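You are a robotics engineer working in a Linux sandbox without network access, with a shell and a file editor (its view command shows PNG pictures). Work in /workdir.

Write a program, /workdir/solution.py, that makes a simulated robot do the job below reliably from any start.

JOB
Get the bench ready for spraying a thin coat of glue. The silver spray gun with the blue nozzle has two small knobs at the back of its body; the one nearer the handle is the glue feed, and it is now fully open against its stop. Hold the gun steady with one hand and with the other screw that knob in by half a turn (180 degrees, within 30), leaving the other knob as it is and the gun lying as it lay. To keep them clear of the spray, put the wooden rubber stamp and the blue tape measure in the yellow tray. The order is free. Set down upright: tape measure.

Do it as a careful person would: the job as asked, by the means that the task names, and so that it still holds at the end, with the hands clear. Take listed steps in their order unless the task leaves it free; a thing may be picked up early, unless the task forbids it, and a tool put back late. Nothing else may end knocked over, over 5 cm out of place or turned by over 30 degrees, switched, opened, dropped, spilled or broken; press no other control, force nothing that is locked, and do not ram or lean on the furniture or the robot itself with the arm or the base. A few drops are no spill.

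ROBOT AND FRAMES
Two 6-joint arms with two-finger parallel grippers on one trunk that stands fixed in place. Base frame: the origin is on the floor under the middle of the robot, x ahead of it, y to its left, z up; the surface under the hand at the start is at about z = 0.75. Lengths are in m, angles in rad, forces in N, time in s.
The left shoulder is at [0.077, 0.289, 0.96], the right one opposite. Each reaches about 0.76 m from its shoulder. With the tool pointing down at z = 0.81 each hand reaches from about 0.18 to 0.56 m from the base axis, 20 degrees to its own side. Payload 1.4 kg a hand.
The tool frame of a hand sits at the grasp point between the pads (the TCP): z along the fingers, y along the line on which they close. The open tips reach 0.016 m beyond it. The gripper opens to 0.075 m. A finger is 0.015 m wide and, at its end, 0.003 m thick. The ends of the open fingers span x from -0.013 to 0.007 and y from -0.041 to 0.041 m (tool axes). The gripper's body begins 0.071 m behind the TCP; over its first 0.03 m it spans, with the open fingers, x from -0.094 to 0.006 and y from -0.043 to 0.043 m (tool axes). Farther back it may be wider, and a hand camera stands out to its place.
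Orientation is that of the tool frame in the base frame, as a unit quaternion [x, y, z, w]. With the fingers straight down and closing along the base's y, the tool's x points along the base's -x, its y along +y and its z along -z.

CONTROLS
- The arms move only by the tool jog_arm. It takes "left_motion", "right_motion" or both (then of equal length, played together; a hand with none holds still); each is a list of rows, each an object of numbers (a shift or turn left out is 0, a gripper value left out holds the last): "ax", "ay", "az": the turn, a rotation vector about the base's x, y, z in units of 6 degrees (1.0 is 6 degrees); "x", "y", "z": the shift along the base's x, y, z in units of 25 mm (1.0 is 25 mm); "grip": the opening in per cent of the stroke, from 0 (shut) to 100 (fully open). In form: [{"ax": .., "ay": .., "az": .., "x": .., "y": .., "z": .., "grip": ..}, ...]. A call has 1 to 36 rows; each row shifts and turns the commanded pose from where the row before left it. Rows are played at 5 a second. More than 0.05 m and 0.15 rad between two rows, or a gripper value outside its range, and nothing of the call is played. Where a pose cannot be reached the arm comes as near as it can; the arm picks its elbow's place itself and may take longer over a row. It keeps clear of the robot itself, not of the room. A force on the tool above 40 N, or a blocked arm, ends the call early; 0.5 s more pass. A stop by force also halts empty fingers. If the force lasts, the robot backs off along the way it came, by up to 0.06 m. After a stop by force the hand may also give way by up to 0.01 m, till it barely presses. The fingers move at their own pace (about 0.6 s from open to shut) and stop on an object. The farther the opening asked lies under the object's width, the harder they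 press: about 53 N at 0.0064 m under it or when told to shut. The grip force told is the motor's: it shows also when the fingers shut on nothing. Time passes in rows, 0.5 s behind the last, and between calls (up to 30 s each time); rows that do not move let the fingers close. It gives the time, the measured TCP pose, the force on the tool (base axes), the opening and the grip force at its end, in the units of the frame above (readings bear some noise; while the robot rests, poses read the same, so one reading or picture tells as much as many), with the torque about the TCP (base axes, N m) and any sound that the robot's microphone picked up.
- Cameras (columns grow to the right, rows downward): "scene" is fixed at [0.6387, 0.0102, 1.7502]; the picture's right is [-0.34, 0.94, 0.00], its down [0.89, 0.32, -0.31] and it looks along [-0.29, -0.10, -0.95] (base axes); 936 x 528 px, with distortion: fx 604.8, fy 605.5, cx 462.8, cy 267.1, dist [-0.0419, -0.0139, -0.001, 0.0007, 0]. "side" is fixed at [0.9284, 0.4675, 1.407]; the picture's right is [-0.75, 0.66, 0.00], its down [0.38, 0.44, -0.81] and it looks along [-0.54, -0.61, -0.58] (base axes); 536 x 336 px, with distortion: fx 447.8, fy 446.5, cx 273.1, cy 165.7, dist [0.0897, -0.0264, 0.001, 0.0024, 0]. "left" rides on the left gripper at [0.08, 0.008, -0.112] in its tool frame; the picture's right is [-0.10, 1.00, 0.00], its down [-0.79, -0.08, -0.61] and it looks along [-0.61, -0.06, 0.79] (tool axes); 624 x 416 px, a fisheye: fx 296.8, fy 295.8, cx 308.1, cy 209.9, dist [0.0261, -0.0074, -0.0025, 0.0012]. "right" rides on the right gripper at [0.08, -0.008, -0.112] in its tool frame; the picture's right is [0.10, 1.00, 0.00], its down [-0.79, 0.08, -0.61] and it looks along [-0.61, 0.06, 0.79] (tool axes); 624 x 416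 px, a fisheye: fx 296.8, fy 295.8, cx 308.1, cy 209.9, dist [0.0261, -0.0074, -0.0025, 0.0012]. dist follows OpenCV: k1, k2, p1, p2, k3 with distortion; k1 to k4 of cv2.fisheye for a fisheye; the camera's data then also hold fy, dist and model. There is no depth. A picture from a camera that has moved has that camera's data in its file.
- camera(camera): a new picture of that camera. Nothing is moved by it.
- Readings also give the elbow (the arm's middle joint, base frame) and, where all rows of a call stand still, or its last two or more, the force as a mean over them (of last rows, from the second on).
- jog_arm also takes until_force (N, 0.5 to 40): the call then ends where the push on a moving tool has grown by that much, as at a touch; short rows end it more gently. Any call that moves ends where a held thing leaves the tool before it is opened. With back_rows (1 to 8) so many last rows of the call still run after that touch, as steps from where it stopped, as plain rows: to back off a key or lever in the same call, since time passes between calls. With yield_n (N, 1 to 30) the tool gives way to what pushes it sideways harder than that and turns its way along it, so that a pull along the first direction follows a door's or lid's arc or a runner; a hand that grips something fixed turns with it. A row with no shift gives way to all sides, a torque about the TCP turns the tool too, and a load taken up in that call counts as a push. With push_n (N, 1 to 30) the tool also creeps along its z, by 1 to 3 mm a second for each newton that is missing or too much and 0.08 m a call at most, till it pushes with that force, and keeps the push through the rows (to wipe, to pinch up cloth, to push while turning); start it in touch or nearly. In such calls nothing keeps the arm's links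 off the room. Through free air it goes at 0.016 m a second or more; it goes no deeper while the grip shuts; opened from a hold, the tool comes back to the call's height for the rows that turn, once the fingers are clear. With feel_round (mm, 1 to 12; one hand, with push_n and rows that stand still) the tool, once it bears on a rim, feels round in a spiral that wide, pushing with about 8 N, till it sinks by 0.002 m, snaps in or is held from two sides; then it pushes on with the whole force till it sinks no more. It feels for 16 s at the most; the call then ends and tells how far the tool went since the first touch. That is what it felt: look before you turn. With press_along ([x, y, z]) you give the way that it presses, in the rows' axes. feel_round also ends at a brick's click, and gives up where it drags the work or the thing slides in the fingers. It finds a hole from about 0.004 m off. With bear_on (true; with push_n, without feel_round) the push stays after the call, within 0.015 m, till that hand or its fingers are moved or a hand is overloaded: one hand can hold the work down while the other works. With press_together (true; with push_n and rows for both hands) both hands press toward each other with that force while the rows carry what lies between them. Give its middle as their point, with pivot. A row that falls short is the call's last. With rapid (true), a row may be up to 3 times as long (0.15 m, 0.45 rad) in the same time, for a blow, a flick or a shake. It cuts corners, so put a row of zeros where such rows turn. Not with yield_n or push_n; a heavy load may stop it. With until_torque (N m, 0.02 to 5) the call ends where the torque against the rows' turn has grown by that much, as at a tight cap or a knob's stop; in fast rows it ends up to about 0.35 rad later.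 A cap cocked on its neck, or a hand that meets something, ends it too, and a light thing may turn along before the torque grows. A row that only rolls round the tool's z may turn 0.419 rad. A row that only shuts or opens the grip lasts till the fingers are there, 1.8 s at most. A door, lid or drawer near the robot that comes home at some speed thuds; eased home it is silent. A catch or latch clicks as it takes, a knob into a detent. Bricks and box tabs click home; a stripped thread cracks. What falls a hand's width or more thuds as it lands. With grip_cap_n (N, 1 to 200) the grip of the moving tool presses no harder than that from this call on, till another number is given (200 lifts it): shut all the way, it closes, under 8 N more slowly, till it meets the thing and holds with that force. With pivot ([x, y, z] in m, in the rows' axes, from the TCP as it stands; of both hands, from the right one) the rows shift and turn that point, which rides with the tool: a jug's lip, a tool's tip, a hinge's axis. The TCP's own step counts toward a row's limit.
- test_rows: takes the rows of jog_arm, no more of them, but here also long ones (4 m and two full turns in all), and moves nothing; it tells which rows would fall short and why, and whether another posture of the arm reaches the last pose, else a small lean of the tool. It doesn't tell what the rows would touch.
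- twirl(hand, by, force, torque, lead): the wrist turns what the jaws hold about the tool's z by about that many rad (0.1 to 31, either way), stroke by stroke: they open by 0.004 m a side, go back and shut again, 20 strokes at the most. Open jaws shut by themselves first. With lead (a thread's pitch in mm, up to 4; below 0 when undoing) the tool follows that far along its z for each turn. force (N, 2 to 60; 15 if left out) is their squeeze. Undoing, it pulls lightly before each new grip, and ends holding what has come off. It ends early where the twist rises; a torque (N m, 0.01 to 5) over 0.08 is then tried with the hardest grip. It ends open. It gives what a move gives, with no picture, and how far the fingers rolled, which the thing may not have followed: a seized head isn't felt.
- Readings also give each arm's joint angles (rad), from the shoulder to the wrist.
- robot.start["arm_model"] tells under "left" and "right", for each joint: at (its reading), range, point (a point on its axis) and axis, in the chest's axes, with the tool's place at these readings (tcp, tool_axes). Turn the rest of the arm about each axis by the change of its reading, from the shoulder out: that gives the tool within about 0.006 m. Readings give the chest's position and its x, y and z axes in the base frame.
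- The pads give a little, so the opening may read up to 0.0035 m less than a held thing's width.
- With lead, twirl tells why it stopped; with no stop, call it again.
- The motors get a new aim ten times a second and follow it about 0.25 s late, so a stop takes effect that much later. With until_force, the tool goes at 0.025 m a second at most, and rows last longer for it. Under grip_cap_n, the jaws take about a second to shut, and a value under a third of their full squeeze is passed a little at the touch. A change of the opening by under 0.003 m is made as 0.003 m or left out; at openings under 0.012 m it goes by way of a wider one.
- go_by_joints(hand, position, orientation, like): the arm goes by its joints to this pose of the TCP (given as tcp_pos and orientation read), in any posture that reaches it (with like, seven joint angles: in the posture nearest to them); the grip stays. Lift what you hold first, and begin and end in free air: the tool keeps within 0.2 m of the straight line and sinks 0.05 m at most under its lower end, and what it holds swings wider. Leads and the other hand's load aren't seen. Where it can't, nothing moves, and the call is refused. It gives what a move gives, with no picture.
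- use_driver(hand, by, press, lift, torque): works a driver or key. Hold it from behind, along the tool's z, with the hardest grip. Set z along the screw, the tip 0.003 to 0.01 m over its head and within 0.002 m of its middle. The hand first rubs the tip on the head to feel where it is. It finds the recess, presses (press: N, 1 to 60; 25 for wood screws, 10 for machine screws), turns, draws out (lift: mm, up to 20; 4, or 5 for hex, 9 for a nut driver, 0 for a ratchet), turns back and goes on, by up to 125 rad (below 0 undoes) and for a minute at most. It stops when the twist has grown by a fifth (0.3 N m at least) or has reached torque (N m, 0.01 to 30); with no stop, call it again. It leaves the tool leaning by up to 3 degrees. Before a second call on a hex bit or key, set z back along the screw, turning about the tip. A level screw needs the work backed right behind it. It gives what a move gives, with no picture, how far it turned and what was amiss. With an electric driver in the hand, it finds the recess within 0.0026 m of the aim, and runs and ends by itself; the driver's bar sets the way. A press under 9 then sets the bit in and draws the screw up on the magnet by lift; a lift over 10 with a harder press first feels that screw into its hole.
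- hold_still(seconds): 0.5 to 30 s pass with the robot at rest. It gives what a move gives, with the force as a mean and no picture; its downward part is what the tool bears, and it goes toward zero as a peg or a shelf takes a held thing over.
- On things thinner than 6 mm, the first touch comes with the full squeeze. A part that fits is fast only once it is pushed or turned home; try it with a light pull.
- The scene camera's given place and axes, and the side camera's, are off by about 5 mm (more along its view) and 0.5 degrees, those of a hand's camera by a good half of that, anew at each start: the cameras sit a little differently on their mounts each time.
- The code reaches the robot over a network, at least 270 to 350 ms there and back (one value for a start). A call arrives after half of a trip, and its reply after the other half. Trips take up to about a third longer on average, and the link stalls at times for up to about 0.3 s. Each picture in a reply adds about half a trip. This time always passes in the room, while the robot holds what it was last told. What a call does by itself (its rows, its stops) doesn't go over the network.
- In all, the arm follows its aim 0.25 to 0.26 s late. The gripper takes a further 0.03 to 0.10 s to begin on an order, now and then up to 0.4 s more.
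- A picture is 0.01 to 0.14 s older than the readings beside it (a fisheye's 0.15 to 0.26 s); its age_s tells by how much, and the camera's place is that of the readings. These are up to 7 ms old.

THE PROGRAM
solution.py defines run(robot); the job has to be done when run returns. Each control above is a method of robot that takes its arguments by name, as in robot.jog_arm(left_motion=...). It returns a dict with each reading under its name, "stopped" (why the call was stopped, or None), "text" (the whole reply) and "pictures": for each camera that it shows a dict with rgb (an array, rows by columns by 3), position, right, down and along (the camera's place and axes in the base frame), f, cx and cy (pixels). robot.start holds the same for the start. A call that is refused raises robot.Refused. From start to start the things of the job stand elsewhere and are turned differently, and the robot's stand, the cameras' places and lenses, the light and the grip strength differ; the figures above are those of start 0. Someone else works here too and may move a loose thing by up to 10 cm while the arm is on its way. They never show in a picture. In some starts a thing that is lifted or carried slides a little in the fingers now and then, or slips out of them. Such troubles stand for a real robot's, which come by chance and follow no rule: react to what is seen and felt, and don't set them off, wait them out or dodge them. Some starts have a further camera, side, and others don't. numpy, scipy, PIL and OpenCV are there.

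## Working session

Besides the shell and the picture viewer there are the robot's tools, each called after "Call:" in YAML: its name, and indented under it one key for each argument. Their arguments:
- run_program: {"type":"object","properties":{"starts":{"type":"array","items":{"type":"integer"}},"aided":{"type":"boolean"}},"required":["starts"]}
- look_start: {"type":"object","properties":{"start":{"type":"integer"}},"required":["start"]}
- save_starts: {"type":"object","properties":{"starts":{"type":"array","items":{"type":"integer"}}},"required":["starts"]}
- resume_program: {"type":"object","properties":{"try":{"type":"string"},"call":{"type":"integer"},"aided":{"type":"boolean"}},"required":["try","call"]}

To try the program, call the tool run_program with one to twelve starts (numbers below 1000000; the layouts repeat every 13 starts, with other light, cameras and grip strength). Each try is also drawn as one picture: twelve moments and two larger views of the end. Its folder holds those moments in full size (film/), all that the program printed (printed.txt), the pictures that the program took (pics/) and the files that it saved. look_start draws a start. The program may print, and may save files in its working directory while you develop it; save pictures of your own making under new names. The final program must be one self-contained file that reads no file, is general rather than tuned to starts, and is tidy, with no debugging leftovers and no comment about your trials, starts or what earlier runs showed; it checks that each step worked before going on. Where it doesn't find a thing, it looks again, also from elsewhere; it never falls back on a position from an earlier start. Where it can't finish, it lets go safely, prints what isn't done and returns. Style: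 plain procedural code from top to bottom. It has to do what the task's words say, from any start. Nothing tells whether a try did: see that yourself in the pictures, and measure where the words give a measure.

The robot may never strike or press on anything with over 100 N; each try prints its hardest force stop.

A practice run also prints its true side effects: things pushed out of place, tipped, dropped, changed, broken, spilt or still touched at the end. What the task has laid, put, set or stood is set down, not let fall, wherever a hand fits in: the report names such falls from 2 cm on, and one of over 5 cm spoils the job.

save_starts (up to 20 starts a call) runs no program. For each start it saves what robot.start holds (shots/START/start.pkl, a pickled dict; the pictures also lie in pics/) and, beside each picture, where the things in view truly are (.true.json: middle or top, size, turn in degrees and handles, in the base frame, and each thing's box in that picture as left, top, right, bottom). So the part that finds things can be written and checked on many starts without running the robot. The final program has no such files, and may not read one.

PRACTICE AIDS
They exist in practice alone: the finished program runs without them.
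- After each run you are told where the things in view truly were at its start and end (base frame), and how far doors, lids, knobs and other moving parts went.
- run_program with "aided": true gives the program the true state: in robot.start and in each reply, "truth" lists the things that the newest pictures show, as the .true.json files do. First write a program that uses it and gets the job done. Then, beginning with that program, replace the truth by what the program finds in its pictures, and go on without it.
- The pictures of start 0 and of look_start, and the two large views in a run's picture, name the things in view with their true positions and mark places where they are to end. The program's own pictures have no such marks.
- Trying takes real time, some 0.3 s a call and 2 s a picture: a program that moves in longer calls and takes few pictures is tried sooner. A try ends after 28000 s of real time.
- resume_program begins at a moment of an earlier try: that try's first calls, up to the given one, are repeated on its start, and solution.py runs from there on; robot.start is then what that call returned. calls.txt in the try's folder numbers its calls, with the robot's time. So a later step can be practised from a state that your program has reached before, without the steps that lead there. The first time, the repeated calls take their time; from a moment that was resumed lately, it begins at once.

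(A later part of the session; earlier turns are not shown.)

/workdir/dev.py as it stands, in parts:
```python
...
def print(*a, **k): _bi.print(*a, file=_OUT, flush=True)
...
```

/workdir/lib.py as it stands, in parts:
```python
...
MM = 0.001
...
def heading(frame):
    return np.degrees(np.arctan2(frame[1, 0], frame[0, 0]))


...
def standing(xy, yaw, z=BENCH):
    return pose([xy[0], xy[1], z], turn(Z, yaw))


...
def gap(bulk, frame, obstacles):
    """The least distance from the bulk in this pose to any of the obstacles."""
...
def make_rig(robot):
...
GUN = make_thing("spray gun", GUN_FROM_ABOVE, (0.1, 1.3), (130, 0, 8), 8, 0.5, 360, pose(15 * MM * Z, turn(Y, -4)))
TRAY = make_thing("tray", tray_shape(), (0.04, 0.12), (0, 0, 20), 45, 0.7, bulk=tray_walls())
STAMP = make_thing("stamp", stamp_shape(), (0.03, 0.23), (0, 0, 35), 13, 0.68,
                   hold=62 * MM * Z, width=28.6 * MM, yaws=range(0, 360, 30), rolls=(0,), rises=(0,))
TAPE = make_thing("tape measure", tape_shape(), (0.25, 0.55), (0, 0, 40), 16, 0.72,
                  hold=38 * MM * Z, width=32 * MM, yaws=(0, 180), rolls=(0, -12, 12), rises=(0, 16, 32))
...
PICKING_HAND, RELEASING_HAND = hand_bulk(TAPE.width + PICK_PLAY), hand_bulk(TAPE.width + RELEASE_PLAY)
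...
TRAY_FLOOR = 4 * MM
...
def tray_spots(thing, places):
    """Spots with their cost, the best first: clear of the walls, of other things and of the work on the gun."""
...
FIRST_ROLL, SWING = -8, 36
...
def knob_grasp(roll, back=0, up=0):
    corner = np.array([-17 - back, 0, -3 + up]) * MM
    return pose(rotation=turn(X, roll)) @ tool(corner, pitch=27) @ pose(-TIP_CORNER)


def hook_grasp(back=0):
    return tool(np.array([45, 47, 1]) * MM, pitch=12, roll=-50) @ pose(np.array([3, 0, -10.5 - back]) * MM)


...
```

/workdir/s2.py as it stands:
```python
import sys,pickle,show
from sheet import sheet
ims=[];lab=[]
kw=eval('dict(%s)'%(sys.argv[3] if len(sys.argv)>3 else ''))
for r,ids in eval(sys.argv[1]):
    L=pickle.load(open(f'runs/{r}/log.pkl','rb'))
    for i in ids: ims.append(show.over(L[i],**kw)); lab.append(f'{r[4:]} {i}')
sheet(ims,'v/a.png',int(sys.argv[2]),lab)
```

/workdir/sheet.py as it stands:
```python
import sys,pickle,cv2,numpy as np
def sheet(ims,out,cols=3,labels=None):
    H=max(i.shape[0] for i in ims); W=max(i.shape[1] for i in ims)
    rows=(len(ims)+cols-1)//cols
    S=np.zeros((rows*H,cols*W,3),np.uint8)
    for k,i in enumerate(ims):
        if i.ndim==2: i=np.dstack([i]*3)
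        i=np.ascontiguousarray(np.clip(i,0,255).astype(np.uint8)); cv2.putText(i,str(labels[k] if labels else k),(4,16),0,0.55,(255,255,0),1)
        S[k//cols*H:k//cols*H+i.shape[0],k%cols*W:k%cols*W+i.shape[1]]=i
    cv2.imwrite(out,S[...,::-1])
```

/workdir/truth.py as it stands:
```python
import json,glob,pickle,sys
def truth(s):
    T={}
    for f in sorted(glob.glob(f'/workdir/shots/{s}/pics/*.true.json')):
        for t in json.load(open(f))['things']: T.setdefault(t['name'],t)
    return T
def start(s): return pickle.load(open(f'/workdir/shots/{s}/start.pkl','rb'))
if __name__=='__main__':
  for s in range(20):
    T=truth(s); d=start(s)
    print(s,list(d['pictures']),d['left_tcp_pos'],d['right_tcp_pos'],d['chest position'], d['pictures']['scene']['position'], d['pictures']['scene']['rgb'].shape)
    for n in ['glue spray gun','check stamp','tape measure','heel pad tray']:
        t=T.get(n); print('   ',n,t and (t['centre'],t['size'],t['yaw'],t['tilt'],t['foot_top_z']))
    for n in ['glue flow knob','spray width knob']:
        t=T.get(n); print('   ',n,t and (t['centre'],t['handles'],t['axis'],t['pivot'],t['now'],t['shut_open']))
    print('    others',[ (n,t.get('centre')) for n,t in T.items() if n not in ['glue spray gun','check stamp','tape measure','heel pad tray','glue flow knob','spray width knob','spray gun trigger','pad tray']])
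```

Call:
run_program:
  starts: [455,456,457,458,459,460,461,462,464,465,466,467]

```text
start 455: the program ran to its end; ended at 359 s after 128 calls; force stops 0; side effects: none; picture: runs/030_start455/film.png
truly, at the start (base frame, m): glue spray gun middle [0.618, -0.128, 0.771], turned 21.0 degrees; glue flow knob middle [0.527, -0.111, 0.765], turned to 360.0 degrees (shut 0.0, open 360.0); check stamp middle [0.349, -0.141, 0.789], turned -112.0 degrees; pad tray top [0.372, 0.037, 0.754], turned 174.0 degrees; tape measure middle [0.448, 0.185, 0.783], turned 161.0 degrees; heel pad tray middle [0.372, 0.037, 0.77], turned 174.0 degrees; spray width knob middle [0.527, -0.088, 0.765], turned to 180.0 degrees (shut 0.0, open 180.0); spray gun trigger middle [0.624, -0.126, 0.771], turned to -0.0 degrees (shut 0.0, open 16.0); medium foam insole middle [0.696, 0.176, 0.755], turned -179.0 degrees; medium foam insole middle [0.7, 0.179, 0.758], turned -180.0 degrees
truly, at the end (base frame, m): glue spray gun middle [0.619, -0.13, 0.771], turned 21.0 degrees; glue flow knob middle [0.529, -0.113, 0.765], turned to 180.5 degrees (shut 0.0, open 360.0); check stamp middle [0.349, -0.141, 0.789], turned -112.0 degrees; pad tray top [0.372, 0.037, 0.754], turned 174.0 degrees; tape measure middle [0.358, 0.036, 0.787], turned -172.0 degrees; blue air hose middle [0.591, -0.649, 0.797]; blue crate lid middle [0.658, -0.495, 0.757], turned -90.0 degrees
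truly, parts that move: glue flow knob turns from 0 (shut) to 360 (open) degrees: 360 at the start, 180.5 to 360 on the way, 180.5 at the end; spray width knob turns from 0 (shut) to 180 (open) degrees: 180 at the start, 180 to 180 on the way, 180 at the end; spray gun trigger turns from 0 (shut) to 16 (open) degrees: -0 at the start, -0 to -0 on the way, -0 at the end

start 456: the program ran to its end; ended at 349 s after 149 calls; force stops 0; side effects: none; picture: runs/030_start456/film.png
truly, at the start (base frame, m): glue spray gun middle [0.618, -0.128, 0.771], turned 21.0 degrees; glue flow knob middle [0.527, -0.111, 0.765], turned to 360.0 degrees (shut 0.0, open 360.0); check stamp middle [0.304, -0.244, 0.789], turned -137.0 degrees; pad tray top [0.33, -0.047, 0.754], turned -101.0 degrees; tape measure middle [0.405, 0.149, 0.783], turned -94.0 degrees; heel pad tray middle [0.33, -0.047, 0.77], turned -101.0 degrees; spray width knob middle [0.527, -0.088, 0.765], turned to 180.0 degrees (shut 0.0, open 180.0); spray gun trigger middle [0.624, -0.126, 0.771], turned to -0.0 degrees (shut 0.0, open 16.0); crumpled film scrap middle [0.718, -0.259, 0.755]
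truly, at the end (base frame, m): glue spray gun middle [0.618, -0.129, 0.771], turned 21.0 degrees; glue flow knob middle [0.527, -0.112, 0.765], turned to 180.7 degrees (shut 0.0, open 360.0); check stamp middle [0.321, -0.101, 0.793], turned -27.0 degrees; pad tray top [0.33, -0.047, 0.754], turned -101.0 degrees; tape measure middle [0.337, -0.006, 0.787], turned -101.0 degrees; blue air hose middle [0.591, -0.649, 0.797]; blue crate lid middle [0.658, -0.495, 0.757], turned -90.0 degrees
truly, parts that move: glue flow knob turns from 0 (shut) to 360 (open) degrees: 360 at the start, 180.7 to 360 on the way, 180.7 at the end; spray width knob turns from 0 (shut) to 180 (open) degrees: 180 at the start, 180 to 180 on the way, 180 at the end; spray gun trigger turns from 0 (shut) to 16 (open) degrees: -0 at the start, -0 to -0 on the way, -0 at the end

start 457: the program ran to its end; ended at 356 s after 150 calls; force stops 0; side effects: none; picture: runs/030_start457/film.png
truly, at the start (base frame, m): glue spray gun middle [0.618, -0.128, 0.771], turned 21.0 degrees; glue flow knob middle [0.527, -0.111, 0.765], turned to 360.0 degrees (shut 0.0, open 360.0); check stamp middle [0.39, -0.107, 0.789], turned -27.0 degrees; pad tray top [0.289, 0.061, 0.754], turned 114.0 degrees; tape measure middle [0.448, 0.083, 0.783], turned -122.0 degrees; heel pad tray middle [0.289, 0.061, 0.77], turned 114.0 degrees; spray width knob middle [0.527, -0.088, 0.765], turned to 180.0 degrees (shut 0.0, open 180.0); spray gun trigger middle [0.624, -0.126, 0.771], turned to -0.0 degrees (shut 0.0, open 16.0); crumpled film scrap middle [0.718, -0.259, 0.755]
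truly, at the end (base frame, m): glue spray gun middle [0.619, -0.13, 0.771], turned 22.0 degrees; glue flow knob middle [0.528, -0.113, 0.765], turned to 185.3 degrees (shut 0.0, open 360.0); check stamp middle [0.274, 0.1, 0.793], turned 20.0 degrees; pad tray top [0.289, 0.061, 0.754], turned 114.0 degrees; tape measure middle [0.304, 0.019, 0.787], turned 115.0 degrees; blue air hose middle [0.591, -0.649, 0.797]
truly, parts that move: glue flow knob turns from 0 (shut) to 360 (open) degrees: 360 at the start, 185.3 to 360 on the way, 185.3 at the end; spray width knob turns from 0 (shut) to 180 (open) degrees: 180 at the start, 180 to 180 on the way, 180 at the end; spray gun trigger turns from 0 (shut) to 16 (open) degrees: -0 at the start, -0 to -0 on the way, -0 at the end

start 458: the program ran to its end; ended at 343 s after 143 calls; force stops 0; side effects: none; picture: runs/030_start458/film.png
truly, at the start (base frame, m): glue spray gun middle [0.618, -0.128, 0.771], turned 21.0 degrees; glue flow knob middle [0.527, -0.111, 0.765], turned to 360.0 degrees (shut 0.0, open 360.0); check stamp middle [0.27, -0.102, 0.789], turned -1.0 degrees; pad tray top [0.314, 0.139, 0.754], turned -95.0 degrees; tape measure middle [0.457, 0.086, 0.783], turned -99.0 degrees; heel pad tray middle [0.314, 0.139, 0.77], turned -95.0 degrees; spray width knob middle [0.527, -0.088, 0.765], turned to 180.0 degrees (shut 0.0, open 180.0); spray gun trigger middle [0.624, -0.126, 0.771], turned to -0.0 degrees (shut 0.0, open 16.0); crumpled film scrap middle [0.718, -0.259, 0.755]
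truly, at the end (base frame, m): glue spray gun middle [0.619, -0.129, 0.771], turned 22.0 degrees; glue flow knob middle [0.528, -0.113, 0.765], turned to 184.3 degrees (shut 0.0, open 360.0); check stamp middle [0.314, 0.094, 0.793], turned 30.0 degrees; pad tray top [0.314, 0.139, 0.754], turned -95.0 degrees; tape measure middle [0.314, 0.18, 0.787], turned 176.0 degrees; heel pad tray middle [0.314, 0.139, 0.77], turned -95.0 degrees; blue air hose middle [0.591, -0.649, 0.797]
truly, parts that move: glue flow knob turns from 0 (shut) to 360 (open) degrees: 360 at the start, 184.3 to 360 on the way, 184.3 at the end; spray width knob turns from 0 (shut) to 180 (open) degrees: 180 at the start, 180 to 180 on the way, 180 at the end; spray gun trigger turns from 0 (shut) to 16 (open) degrees: -0 at the start, -0 to -0 on the way, -0 at the end

start 459: the program ran to its end; ended at 345 s after 151 calls; force stops 0; side effects: none; picture: runs/030_start459/film.png
truly, at the start (base frame, m): glue spray gun middle [0.668, -0.078, 0.771], turned 21.0 degrees; glue flow knob middle [0.577, -0.061, 0.765], turned to 360.0 degrees (shut 0.0, open 360.0); check stamp middle [0.39, -0.214, 0.789], turned 159.0 degrees; pad tray top [0.339, 0.103, 0.754], turned -24.0 degrees; tape measure middle [0.508, 0.202, 0.783], turned -60.0 degrees; heel pad tray middle [0.339, 0.103, 0.77], turned -24.0 degrees; spray width knob middle [0.577, -0.039, 0.765], turned to 180.0 degrees (shut 0.0, open 180.0); spray gun trigger middle [0.674, -0.076, 0.771], turned to -0.0 degrees (shut 0.0, open 16.0); medium foam insole middle [0.746, 0.226, 0.755], turned -179.0 degrees; medium foam insole middle [0.75, 0.229, 0.758], turned -180.0 degrees
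truly, at the end (base frame, m): glue spray gun middle [0.669, -0.08, 0.771], turned 22.0 degrees; glue flow knob middle [0.578, -0.065, 0.765], turned to 183.5 degrees (shut 0.0, open 360.0); check stamp middle [0.296, 0.127, 0.793], turned -114.0 degrees; pad tray top [0.339, 0.103, 0.754], turned -24.0 degrees; tape measure middle [0.376, 0.087, 0.787], turned -24.0 degrees; blue air hose middle [0.641, -0.598, 0.797]; heel pad tray middle [0.339, 0.103, 0.77], turned -24.0 degrees
truly, parts that move: glue flow knob turns from 0 (shut) to 360 (open) degrees: 360 at the start, 183.5 to 360 on the way, 183.5 at the end; spray width knob turns from 0 (shut) to 180 (open) degrees: 180 at the start, 180 to 180 on the way, 180 at the end; spray gun trigger turns from 0 (shut) to 16 (open) degrees: -0 at the start, -0 to -0 on the way, -0 at the end

start 460: the program ran to its end; ended at 353 s after 144 calls; force stops 0; side effects: none; picture: runs/030_start460/film.png
truly, at the start (base frame, m): glue spray gun middle [0.618, -0.078, 0.771], turned 21.0 degrees; glue flow knob middle [0.527, -0.061, 0.765], turned to 360.0 degrees (shut 0.0, open 360.0); check stamp middle [0.397, -0.08, 0.789], turned 10.0 degrees; pad tray top [0.266, 0.05, 0.754], turned 85.0 degrees; tape measure middle [0.449, 0.045, 0.783], turned -128.0 degrees; heel pad tray middle [0.266, 0.05, 0.77], turned 85.0 degrees; spray width knob middle [0.527, -0.038, 0.765], turned to 180.0 degrees (shut 0.0, open 180.0); spray gun trigger middle [0.624, -0.076, 0.771], turned to -0.0 degrees (shut 0.0, open 16.0); blue crate lid middle [0.658, -0.445, 0.757], turned -90.0 degrees
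truly, at the end (base frame, m): glue spray gun middle [0.617, -0.079, 0.771], turned 21.0 degrees; glue flow knob middle [0.527, -0.062, 0.765], turned to 180.4 degrees (shut 0.0, open 360.0); check stamp middle [0.264, 0.005, 0.793], turned 85.0 degrees; pad tray top [0.266, 0.05, 0.754], turned 85.0 degrees; tape measure middle [0.268, 0.089, 0.787], turned -5.0 degrees; blue air hose middle [0.59, -0.599, 0.797]; blue crate lid middle [0.658, -0.445, 0.757], turned -90.0 degrees
truly, parts that move: glue flow knob turns from 0 (shut) to 360 (open) degrees: 360 at the start, 180.4 to 360 on the way, 180.4 at the end; spray width knob turns from 0 (shut) to 180 (open) degrees: 180 at the start, 180 to 180 on the way, 180 at the end; spray gun trigger turns from 0 (shut) to 16 (open) degrees: -0 at the start, -0 to -0 on the way, -0 at the end

start 461: the program ran to its end; ended at 338 s after 143 calls; force stops 0; side effects: none; picture: runs/030_start461/film.png
truly, at the start (base frame, m): glue spray gun middle [0.618, -0.128, 0.771], turned 21.0 degrees; glue flow knob middle [0.527, -0.111, 0.765], turned to 360.0 degrees (shut 0.0, open 360.0); check stamp middle [0.27, -0.099, 0.789], turned -93.0 degrees; pad tray top [0.295, 0.134, 0.754], turned -24.0 degrees; tape measure middle [0.441, -0.027, 0.783], turned 116.0 degrees; heel pad tray middle [0.295, 0.134, 0.77], turned -24.0 degrees; spray width knob middle [0.527, -0.088, 0.765], turned to 180.0 degrees (shut 0.0, open 180.0); spray gun trigger middle [0.624, -0.126, 0.771], turned to -0.0 degrees (shut 0.0, open 16.0); crumpled film scrap middle [0.718, -0.259, 0.755]
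truly, at the end (base frame, m): glue spray gun middle [0.618, -0.128, 0.771], turned 21.0 degrees; glue flow knob middle [0.527, -0.111, 0.765], turned to 184.9 degrees (shut 0.0, open 360.0); check stamp middle [0.247, 0.155, 0.793], turned -98.0 degrees; pad tray top [0.295, 0.134, 0.754], turned -24.0 degrees; tape measure middle [0.33, 0.119, 0.787], turned 157.0 degrees; heel pad tray middle [0.295, 0.134, 0.77], turned -24.0 degrees; blue air hose middle [0.59, -0.649, 0.797]
truly, parts that move: glue flow knob turns from 0 (shut) to 360 (open) degrees: 360 at the start, 184.9 to 360 on the way, 184.9 at the end; spray width knob turns from 0 (shut) to 180 (open) degrees: 180 at the start, 180 to 180 on the way, 180 at the end; spray gun trigger turns from 0 (shut) to 16 (open) degrees: -0 at the start, -0 to -0 on the way, -0 at the end

start 462: the program ran to its end; ended at 352 s after 152 calls; force stops 0; side effects: none; picture: runs/030_start462/film.png
truly, at the start (base frame, m): glue spray gun middle [0.618, -0.128, 0.771], turned 21.0 degrees; glue flow knob middle [0.527, -0.111, 0.765], turned to 360.0 degrees (shut 0.0, open 360.0); check stamp middle [0.307, -0.232, 0.789], turned -124.0 degrees; pad tray top [0.314, -0.051, 0.754], turned -145.0 degrees; tape measure middle [0.469, 0.133, 0.783], turned 50.0 degrees; heel pad tray middle [0.314, -0.051, 0.77], turned -145.0 degrees; spray width knob middle [0.527, -0.088, 0.765], turned to 180.0 degrees (shut 0.0, open 180.0); spray gun trigger middle [0.624, -0.126, 0.771], turned to -0.0 degrees (shut 0.0, open 16.0); crumpled film scrap middle [0.718, -0.259, 0.755]; medium foam insole middle [0.696, 0.176, 0.755], turned -179.0 degrees; medium foam insole middle [0.7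, 0.179, 0.758], turned -180.0 degrees; blue crate lid middle [0.658, -0.495, 0.757], turned -90.0 degrees
truly, at the end (base frame, m): glue spray gun middle [0.618, -0.129, 0.771], turned 22.0 degrees; glue flow knob middle [0.527, -0.113, 0.765], turned to 181.4 degrees (shut 0.0, open 360.0); check stamp middle [0.343, -0.028, 0.793], turned -101.0 degrees; pad tray top [0.314, -0.051, 0.754], turned -145.0 degrees; tape measure middle [0.282, -0.079, 0.787], turned -55.0 degrees; blue air hose middle [0.591, -0.649, 0.797]; blue crate lid middle [0.658, -0.495, 0.757], turned -90.0 degrees
truly, parts that move: glue flow knob turns from 0 (shut) to 360 (open) degrees: 360 at the start, 181.4 to 360 on the way, 181.4 at the end; spray width knob turns from 0 (shut) to 180 (open) degrees: 180 at the start, 180 to 180 on the way, 180 at the end; spray gun trigger turns from 0 (shut) to 16 (open) degrees: -0 at the start, -0 to -0 on the way, -0 at the end

start 464: the program ran to its end; ended at 376 s after 166 calls; force stops 0; side effects: none; picture: runs/030_start464/film.png
truly, at the start (base frame, m): glue spray gun middle [0.618, -0.128, 0.771], turned 21.0 degrees; glue flow knob middle [0.527, -0.111, 0.765], turned to 360.0 degrees (shut 0.0, open 360.0); check stamp middle [0.38, -0.139, 0.789], turned 156.0 degrees; pad tray top [0.327, 0.0, 0.754], turned -172.0 degrees; tape measure middle [0.461, 0.196, 0.783], turned -114.0 degrees; heel pad tray middle [0.327, 0.0, 0.77], turned -172.0 degrees; spray width knob middle [0.527, -0.088, 0.765], turned to 180.0 degrees (shut 0.0, open 180.0); spray gun trigger middle [0.624, -0.126, 0.771], turned to -0.0 degrees (shut 0.0, open 16.0); crumpled film scrap middle [0.718, -0.259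, 0.755]; medium foam insole middle [0.696, 0.176, 0.755], turned -179.0 degrees; medium foam insole middle [0.7, 0.179, 0.758], turned -180.0 degrees; blue crate lid middle [0.658, -0.495, 0.757], turned -90.0 degrees
truly, at the end (base frame, m): glue spray gun middle [0.618, -0.129, 0.771], turned 22.0 degrees; glue flow knob middle [0.528, -0.113, 0.765], turned to 183.9 degrees (shut 0.0, open 360.0); check stamp middle [0.277, -0.009, 0.793], turned 113.0 degrees; pad tray top [0.327, 0.0, 0.754], turned -172.0 degrees; tape measure middle [0.355, 0.006, 0.787], turned 69.0 degrees; blue air hose middle [0.591, -0.649, 0.797]
truly, parts that move: glue flow knob turns from 0 (shut) to 360 (open) degrees: 360 at the start, 183.9 to 360 on the way, 183.9 at the end; spray width knob turns from 0 (shut) to 180 (open) degrees: 180 at the start, 180 to 180 on the way, 180 at the end; spray gun trigger turns from 0 (shut) to 16 (open) degrees: -0 at the start, -0 to -0 on the way, -0 at the end

start 465: the program ran to its end; ended at 360 s after 145 calls; force stops 0; side effects: none; picture: runs/030_start465/film.png
truly, at the start (base frame, m): glue spray gun middle [0.618, -0.128, 0.771], turned 21.0 degrees; glue flow knob middle [0.527, -0.111, 0.765], turned to 360.0 degrees (shut 0.0, open 360.0); check stamp middle [0.442, -0.127, 0.789], turned -76.0 degrees; pad tray top [0.336, 0.145, 0.754], turned -99.0 degrees; tape measure middle [0.442, -0.016, 0.783], turned -174.0 degrees; heel pad tray middle [0.336, 0.145, 0.77], turned -99.0 degrees; spray width knob middle [0.527, -0.088, 0.765], turned to 180.0 degrees (shut 0.0, open 180.0); spray gun trigger middle [0.624, -0.126, 0.771], turned to -0.0 degrees (shut 0.0, open 16.0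); crumpled film scrap middle [0.718, -0.259, 0.755]
truly, at the end (base frame, m): glue spray gun middle [0.618, -0.13, 0.771], turned 22.0 degrees; glue flow knob middle [0.527, -0.114, 0.765], turned to 182.3 degrees (shut 0.0, open 360.0); check stamp middle [0.346, 0.191, 0.793], turned -23.0 degrees; pad tray top [0.336, 0.145, 0.754], turned -99.0 degrees; tape measure middle [0.331, 0.104, 0.787], turned -99.0 degrees; heel pad tray middle [0.336, 0.145, 0.77], turned -99.0 degrees; blue air hose middle [0.591, -0.649, 0.797]
truly, parts that move: glue flow knob turns from 0 (shut) to 360 (open) degrees: 360 at the start, 182.3 to 360 on the way, 182.3 at the end; spray width knob turns from 0 (shut) to 180 (open) degrees: 180 at the start, 180 to 180 on the way, 180 at the end; spray gun trigger turns from 0 (shut) to 16 (open) degrees: -0 at the start, -0 to -0 on the way, -0 at the end

start 466: the program ran to its end; ended at 353 s after 152 calls; force stops 0; side effects: none; picture: runs/030_start466/film.png
truly, at the start (base frame, m): glue spray gun middle [0.618, -0.128, 0.771], turned 21.0 degrees; glue flow knob middle [0.527, -0.111, 0.765], turned to 360.0 degrees (shut 0.0, open 360.0); check stamp middle [0.263, -0.006, 0.789], turned -21.0 degrees; pad tray top [0.294, 0.151, 0.754], turned 79.0 degrees; tape measure middle [0.431, 0.155, 0.783], turned -47.0 degrees; heel pad tray middle [0.294, 0.151, 0.77], turned 79.0 degrees; spray width knob middle [0.527, -0.088, 0.765], turned to 180.0 degrees (shut 0.0, open 180.0); medium foam insole middle [0.696, 0.176, 0.755], turned -179.0 degrees; medium foam insole middle [0.7, 0.179, 0.758], turned -180.0 degrees; blue air hose middle [0.591, -0.649, 0.797]
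truly, at the end (base frame, m): glue spray gun middle [0.619, -0.13, 0.771], turned 22.0 degrees; glue flow knob middle [0.528, -0.113, 0.765], turned to 182.9 degrees (shut 0.0, open 360.0); check stamp middle [0.283, 0.11, 0.793], turned -11.0 degrees; pad tray top [0.294, 0.151, 0.754], turned 79.0 degrees; tape measure middle [0.3, 0.191, 0.787], turned -11.0 degrees; heel pad tray middle [0.294, 0.151, 0.77], turned 79.0 degrees; blue air hose middle [0.591, -0.649, 0.797]
truly, parts that move: glue flow knob turns from 0 (shut) to 360 (open) degrees: 360 at the start, 182.9 to 360 on the way, 182.9 at the end; spray width knob turns from 0 (shut) to 180 (open) degrees: 180 at the start, 180 to 180 on the way, 180 at the end; spray gun trigger turns from 0 (shut) to 16 (open) degrees: -0 at the start, -0 to -0 on the way, -0 at the end

start 467: the program ran to its end; ended at 380 s after 158 calls; force stops 0; side effects: none; picture: runs/030_start467/film.png
truly, at the start (base frame, m): glue spray gun middle [0.618, -0.128, 0.771], turned 21.0 degrees; glue flow knob middle [0.527, -0.111, 0.765], turned to 360.0 degrees (shut 0.0, open 360.0); check stamp middle [0.423, -0.204, 0.789], turned 151.0 degrees; pad tray top [0.299, 0.151, 0.754], turned -41.0 degrees; tape measure middle [0.397, -0.03, 0.783], turned 32.0 degrees; heel pad tray middle [0.299, 0.151, 0.77], turned -41.0 degrees; spray width knob middle [0.527, -0.088, 0.765], turned to 180.0 degrees (shut 0.0, open 180.0); spray gun trigger middle [0.624, -0.126, 0.771], turned to -0.0 degrees (shut 0.0, open 16.0); crumpled film scrap middle [0.718, -0.259, 0.755]; medium foam insole middle [0.696, 0.176, 0.755], turned -179.0 degrees
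truly, at the end (base frame, m): glue spray gun middle [0.619, -0.129, 0.771], turned 21.0 degrees; glue flow knob middle [0.528, -0.113, 0.765], turned to 185.0 degrees (shut 0.0, open 360.0); check stamp middle [0.25, 0.177, 0.793], turned -147.0 degrees; pad tray top [0.299, 0.151, 0.754], turned -41.0 degrees; tape measure middle [0.318, 0.133, 0.787], turned 62.0 degrees; heel pad tray middle [0.299, 0.151, 0.77], turned -41.0 degrees; blue air hose middle [0.591, -0.649, 0.797]
truly, parts that move: glue flow knob turns from 0 (shut) to 360 (open) degrees: 360 at the start, 185 to 360 on the way, 185 at the end; spray width knob turns from 0 (shut) to 180 (open) degrees: 180 at the start, 180 to 180 on the way, 180 at the end; spray gun trigger turns from 0 (shut) to 16 (open) degrees: -0 at the start, -0 to -0 on the way, -0 at the end
```

```bash
cd /workdir; cut -c1-200 runs/030_start455/out.txt | head -70; for s in 456 457 458 459 460 461 462 464 465 466 467; do echo == $s; grep "^Look\|^LIE\|^TURN\|LOST\|left the tool\|^Not\|^Stop" runs/030_start$s/out.txt | cut -c1-200; done
```

```text
SURVEY t9 pics 3 {'spray': '532 -116 21', 'tray': '370 31 174', 'tape ': '443 176 160', 'stamp': '343 -150 73'}
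PLAN t9 tape measure left lean 0 spot [ 10.0   0.0] 15
  pic 3 tape measure sup 0.95 sh 1.00 off [  4.1  11.7  -4.2] [  0.8   1.2   0.7] z -4
  pic 4 tape measure sup 0.93 sh 1.00 off [  0.7  -1.2   1.5] [  0.1   1.3  -0.3] z -3
  pic 5 tape measure sup 0.91 sh 0.82 off [  0.0  -2.1   3.1] [ -0.4   1.1  -0.7] z 0
  grip left 31.8 mm 53 N 
     slid 47
     slid 48
  pic 8 tray sup 0.97 sh 0.82 off [  0.3   3.8  -2.0] [  0.0   1.1   1.1] z -2
  pic 9 tray sup 0.95 sh 0.70 off [  0.8   1.5  -1.9] [ -0.5  -1.6  -0.5] z -4
  steps ['62.9 F-1.2', '45.8>49.6 F0.2', '49.6>49.8 F-3.0']
  set down: ended [  1.1  -1.1  49.9]
SURVEY t64 pics 11 {'spray': '532 -116 21', 'tray': '368 31 -6', 'tape ': '350 25 10', 'stamp': '343 -149 74'}
Looking again: neither hand can take the stamp to the tray.
SURVEY t64 pics 12 {'spray': '532 -116 21', 'tray': '368 31 -6', 'tape ': '350 25 10', 'stamp': '343 -150 73'}
Looking again: neither hand can take the stamp to the tray.
SURVEY t64 pics 13 {'spray': '532 -116 21', 'tray': '369 31 -6', 'tape ': '350 25 10', 'stamp': '343 -150 74'}
Looking again: neither hand can take the stamp to the tray.
SURVEY t64 pics 14 {'spray': '532 -116 21', 'tray': '369 31 -6', 'tape ': '350 25 10', 'stamp': '343 -150 72'}
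Looking again: neither hand can take the stamp to the tray.
SURVEY t64 pics 15 {'spray': '532 -116 21', 'tray': '369 31 -6', 'tape ': '350 25 10', 'stamp': '343 -150 74'}
Looking again: neither hand can take the stamp to the tray.
SURVEY t64 pics 16 {'spray': '532 -116 21', 'tray': '369 31 -6', 'tape ': '350 25 10', 'stamp': '343 -149 73'}
Looking again: neither hand can take the stamp to the tray.
SURVEY t64 pics 17 {'spray': '532 -116 21', 'tray': '368 31 -6', 'tape ': '350 25 9', 'stamp': '343 -150 71'}
  pic 17 l sup 0.79 (8) moved [ 11.4   1.7   0.7] corner [ 29.5  88.3 125.6] roll -47.9 w 74.9 
  pic 18 l sup 0.74 (8) moved [  0.1   1.4   2.3] corner [ 36.5  86.6  32.5] roll -49.5 w 74.9 
  pic 19 l sup 0.71 (2) moved [ -1.4   0.3   0.4] corner [ 45.7  65.1  17.0] roll -49.9 w 20.3 
  pic 20 l sup 0.66 (2) moved [ -1.6  -0.3   0.8] corner [ 48.4  53.5   5.1] roll -49.8 w 20.3 
  pic 21 l sup 0.65 (2) moved [ -1.0  -0.2   0.0] corner [ 51.0  43.4  -0.7] roll -50.1 w 20.3 
  grip left 8.4 mm 31 N 
  pic 22 r sup 0.72 (8) moved [  7.9  15.6   0.4] corner [-51.5 -16.1 105.4] roll 3.2 w 74.9 
  pic 23 r sup 0.63 (8) moved [ -2.0   2.1   0.4] corner [-39.4  -3.7  46.3] roll 0.7 w 74.9 
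  pic 24 r sup 0.45 (2) moved [ -1.1  -1.6  -4.0] corner [-25.7  -4.0  14.5] roll 28.3 w 74.9 
  pic 25 r sup 0.64 (2) moved [ -0.4   3.7   3.9] corner [-28.8  -1.4  10.6] roll -8.5 w 74.9 
  pic 26 r sup 0.51 (2) moved [ -0.3  -0.3   0.1] corner [-25.0   0.4  -2.5] roll -8.0 w 74.9 
  pic 27 r sup 0.51 (2) moved [ -0.2  -0.4   0.4] corner [-16.3   0.9  -4.4] roll -7.8 w 74.9 
  grip right 16.4 mm 17 N 
STROKE asked 36.0 turned 35.6 sum 35.6 bend [  0.4  -3.7  -3.9  -6.2   1.3   5.2]
  pic 28 r sup 0.54 (2) moved [  0.1   0.8  -1.0] corner [-25.9  -1.0  -1.3] roll -7.5 w 74.9 
  pic 29 r sup 0.50 (2) moved [ -0.0  -0.2  -0.4] corner [-14.1   0.3  -1.7] roll -7.8 w 74.9 
  pic 30 r sup 0.54 (2) moved [  0.1  -0.4   0.0] corner [-16.2   0.0  -2.8] roll -7.8 w 74.9 
  grip right 16.4 mm 16 N 
STROKE asked 36.0 turned 35.6 sum 71.2 bend [  0.4  -3.7  -3.9  -6.2   1.3   5.2]
  pic 31 r sup 0.54 (2) moved [ -0.2   0.5   0.1] corner [-26.1  -1.1  -4.1] roll -7.7 w 74.9 
  pic 32 r sup 0.55 (2) moved [  0.2  -0.4  -0.3] corner [-17.3   0.1  -2.9] roll -7.7 w 74.9 
  grip right 16.4 mm 16 N 
STROKE asked 36.0 turned 36.1 sum 107.3 bend [  0.4  -3.7  -3.9  -6.2   1.3   5.2]
  pic 33 r sup 0.56 (2) moved [ -0.2   0.9  -0.1] corner [-26.8  -0.9  -2.6] roll -7.8 w 74.9 
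  pic 34 r sup 0.55 (2) moved [  0.5  -0.4   0.1] corner [-18.1  -0.7  -3.7] roll -7.8 w 74.9 
  grip right 16.4 mm 16 N 
STROKE asked 36.0 turned 35.8 sum 143.2 bend [  0.4  -3.7  -3.9  -6.2   1.3   5.2]
  pic 35 r sup 0.56 (2) moved [ -0.7   0.0   0.0] corner [-26.3  -0.4  -4.2] roll -7.8 w 74.9 
  pic 36 r sup 0.51 (2) moved [ -0.1  -0.1  -0.1] corner [-17.1  -0.8  -4.1] roll -7.9 w 74.9 
  grip right 16.4 mm 16 N 
STROKE asked 36.0 turned 36.1 sum 179.2 bend [  0.4  -3.7  -3.9  -6.2   1.3   5.2]
SURVEY t322 pics 38 {'spray': '534 -119 21', 'tray': '368 31 -6', 'tape ': '350 25 10', 'stamp': '343 -150 72'}
Looking again: neither hand can take the stamp to the tray.
SURVEY t322 pics 39 {'spray': '534 -118 21', 'tray': '369 31 -6', 'tape ': '350 25 10', 'stamp': '343 -150 72'}
Looking again: neither hand can take the stamp to the tray.
SURVEY t322 pics 40 {'spray': '534 -118 21', 'tray': '369 31 174', 'tape ': '350 25 10', 'stamp': '343 -149 72'}
Looking again: neither hand can take the stamp to the tray.
SURVEY t322 pics 41 {'spray': '533 -118 21', 'tray': '369 31 174', 'tape ': '350 25 10', 'stamp': '343 -149 72'}
Looking again: neither hand can take the stamp to the tray.
SURVEY t322 pics 42 {'spray': '534 -118 21', 'tray': '369 31 -6', 'tape ': '350 25 10', 'stamp': '343 -150 72'}
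Looking again: neither hand can take the stamp to the tray.
SURVEY t322 pics 43 {'spray': '534 -119 21', 'tray': '369 31 -6', 'tape ': '350 25 10', 'stamp': '343 -149 73'}
Looking again: neither hand can take the stamp to the tray.
SURVEY t322 pics 44 {'spray': '534 -118 21', 'tray': '369 31 -6', 'tape ': '350 25 10', 'stamp': '344 -150 71'}
Not done: the stamp is not seen in the tray.
== 456
== 457
== 458
== 459
== 460
== 461
== 462
== 464
== 465
== 466
== 467
```

```bash
cd /workdir; cat src/[a-z]_*.py > lib.py; cat > p4.py <<'E'
from lib import *
import truth,time
np.set_printoptions(precision=0,suppress=True,linewidth=200)
d=truth.start(0); rig=make_rig(SimpleNamespace(start=d))
places={'spray gun':standing((.532,-.116),21)@GUN.rest,'tray':standing((.369,.031),-6),'tape measure':standing((.350,.025),10),'stamp':standing((.343,-.150),73)}
tray=places['tray']
res=[(PICKING_HAND, places[GUN.name] @ g) for g in (hook_grasp(), knob_grasp(FIRST_ROLL, 12))]
for x in range(-70,71,10):
    print(x,[ '%3.0f/%3.0f/%3.0f/%3.0f'%tuple(1000*gap(STAMP.bulk,tray@standing((x*MM,y*MM),90,TRAY_FLOOR),o) for o in (res[:1],res[1:],[(TAPE.bulk,places[TAPE.name])],[(TRAY.bulk,tray)])) for y in (-24,0,24)])
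s=tray_spots(STAMP,places); print(len(s),[(round(c),sp[:2,3]*1000,round(heading(sp))) for c,sp in s[:10]])
E
python3 p4.py; grep -h "^PLAN" runs/*start{416,429,442,403,455}/out.txt
```

```text
-70 [' 88/127/  0/ 10', ' 79/148/  0/ 10', ' 71/165/  1/ 11']
-60 [' 78/122/  0/ 12', ' 71/141/  0/ 21', ' 63/159/  0/ 12']
-50 [' 68/118/  0/ 12', ' 63/134/  0/ 31', ' 55/152/  0/ 12']
-40 [' 58/110/  0/ 12', ' 55/127/  0/ 36', ' 47/147/  0/ 12']
-30 [' 48/103/  0/ 12', ' 46/121/  0/ 36', ' 39/141/  0/ 12']
-20 [' 38/ 96/  0/ 12', ' 38/116/  0/ 36', ' 31/136/  0/ 12']
-10 [' 28/ 90/  0/ 12', ' 30/111/  0/ 36', ' 23/131/  0/ 12']
0 [' 18/ 85/  0/ 12', ' 22/106/  0/ 36', ' 17/125/  0/ 12']
10 ['  9/ 81/  0/ 12', ' 14/101/  0/ 36', '  9/120/  0/ 12']
20 ['  1/ 76/  0/ 12', '  6/ 96/  0/ 36', '  3/116/  0/ 12']
30 ['  0/ 72/  0/ 12', '  0/ 90/  0/ 36', '  0/111/  0/ 12']
40 ['  0/ 66/  6/ 12', '  0/ 85/  5/ 36', '  0/107/  8/ 12']
50 ['  0/ 60/ 15/ 12', '  0/ 81/ 14/ 31', '  0/102/ 17/ 12']
60 ['  0/ 55/ 25/ 12', '  0/ 77/ 24/ 21', '  0/ 98/ 27/ 12']
70 ['  0/ 51/ 35/ 10', '  0/ 73/ 34/ 10', '  0/ 94/ 37/ 10']
0 []
PLAN t9 tape measure left lean 0 spot [ 10.0   0.0] -90
PLAN t950 stamp right lean 0 spot [ 60.0  12.0] -90
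PLAN t8 tape measure left lean 0 spot [-10.0   0.0] 90
PLAN t85 stamp right lean 24 spot [-60.0   0.0] 90
PLAN t9 tape measure left lean 0 spot [-10.0   0.0] 90
PLAN t71 stamp right lean 24 spot [-60.0   0.0] 90
PLAN t8 tape measure left lean 0 spot [  0.0   0.0] 75
PLAN t72 stamp right lean 24 spot [ 60.0  12.0] -90
PLAN t9 tape measure left lean 0 spot [ 10.0   0.0] 15
```

```bash
cd /workdir; python3 s2.py "[('030_start455',(5,6,7,9))]" 2 "z=0.75,gain=1.4,fits=False"; python3 p1.py
```

```text
0 | ta l lean  0 tw   -2  -66 sp  91 109 spot [0. 0.] -105 gaps  26  21  29  21 0.5s | st l lean 36 tw    6   12 sp 113 281 spot [ 60. -12.]   90 gaps  34  11  20  69 1.2s
1 | ta l lean  0 tw  -65   34 sp 141  87 spot [-40.   0.]   90 gaps  49  19  32  29 0.5s | st r lean  0 tw    0   22 sp 236 153 spot [40.  0.]   15 gaps  49  18  23  34 0.4s
2 | ta l lean  0 tw  -88  -16 sp  88 127 spot [-40.   0.]  180 gaps  22  22  22  70 0.6s | st r lean 12 tw    3   21 sp 156  91 spot [50. 12.]  -90 gaps  52  18  24 111 0.5s
3 | ta l lean  0 tw  105   18 sp  91 210 spot [-40.   0.]  -90 gaps  27  18  32  87 0.5s | st l lean 12 tw    1    4 sp  87 214 spot [40.  0.]  120 gaps  37  18  29  64 1.1s
4 | ta l lean 12 tw  -49   10 sp  82 162 spot [40.  0.]    0 gaps  36  24  22  50 0.4s | st r lean 24 tw  -43    6 sp 232 118 spot [-50. -12.]  -90 gaps  85  15  24 132 0.7s
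5 | ta l lean  0 tw  -90   36 sp  68 204 spot [40.  0.]  -90 gaps  24  19  32 102 0.6s | st r lean  0 tw   34   -1 sp  95 128 spot [-50.   0.]  -90 gaps  35  18  30  98 0.5s
6 | ta l lean 24 tw  -27   12 sp  87 263 spot [40.  0.]  180 gaps  38  21  22  53 0.5s | st l lean 12 tw   30   -2 sp  88 291 spot [-50.   0.]  -75 gaps  48  22  25 132 0.7s
7 | ta l lean 12 tw   74    5 sp  93 109 spot [40.  0.]   90 gaps  66  18  32  62 0.5s | st r lean  0 tw  -17    6 sp 232 105 spot [-30.   0.]   75 gaps  35  27  29  57 0.5s
8 | ta l lean 12 tw   13    2 sp  92 185 spot [-40.   0.]   45 gaps  28  18  20  71 0.5s | st r lean  0 tw    7   12 sp 219 149 spot [50.  0.]  -90 gaps  40  18  30  67 0.4s
9 | ta l lean  0 tw   76  -48 sp 110  89 spot [-30.   0.] -105 gaps  90  21  29  28 0.5s | st r lean  0 tw    8  -56 sp 133 141 spot [50.  0.]  -75 gaps  29  22  25 107 0.4s
10 | ta r lean 24 tw  -35   28 sp 109 101 spot [40.  0.]    0 gaps  27  21  22  63 0.7s | st r lean 36 tw  -14    8 sp 217  79 spot [-40.   0.]   75 gaps  60  17  25  82 0.6s
11 | ta l lean  0 tw  -24   12 sp 101 228 spot [40.  0.]  -90 gaps  25  18  32 100 0.4s | st l lean  0 tw    5   -1 sp 123 193 spot [-40.   0.]  -90 gaps  23  20  36  90 0.5s
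12 | ta r lean 24 tw   -8    6 sp 162  90 spot [30.  0.]  105 gaps  36  18  29  75 0.7s | st r lean 24 tw  -17   -4 sp 210  78 spot [-50. -12.] -105 gaps  92  15  21 135 1.1s
said ok 203 of them unsolved 0 [] least spare solved [ 2.  3.  7.  7.  9. 10. 11. 12.]
```

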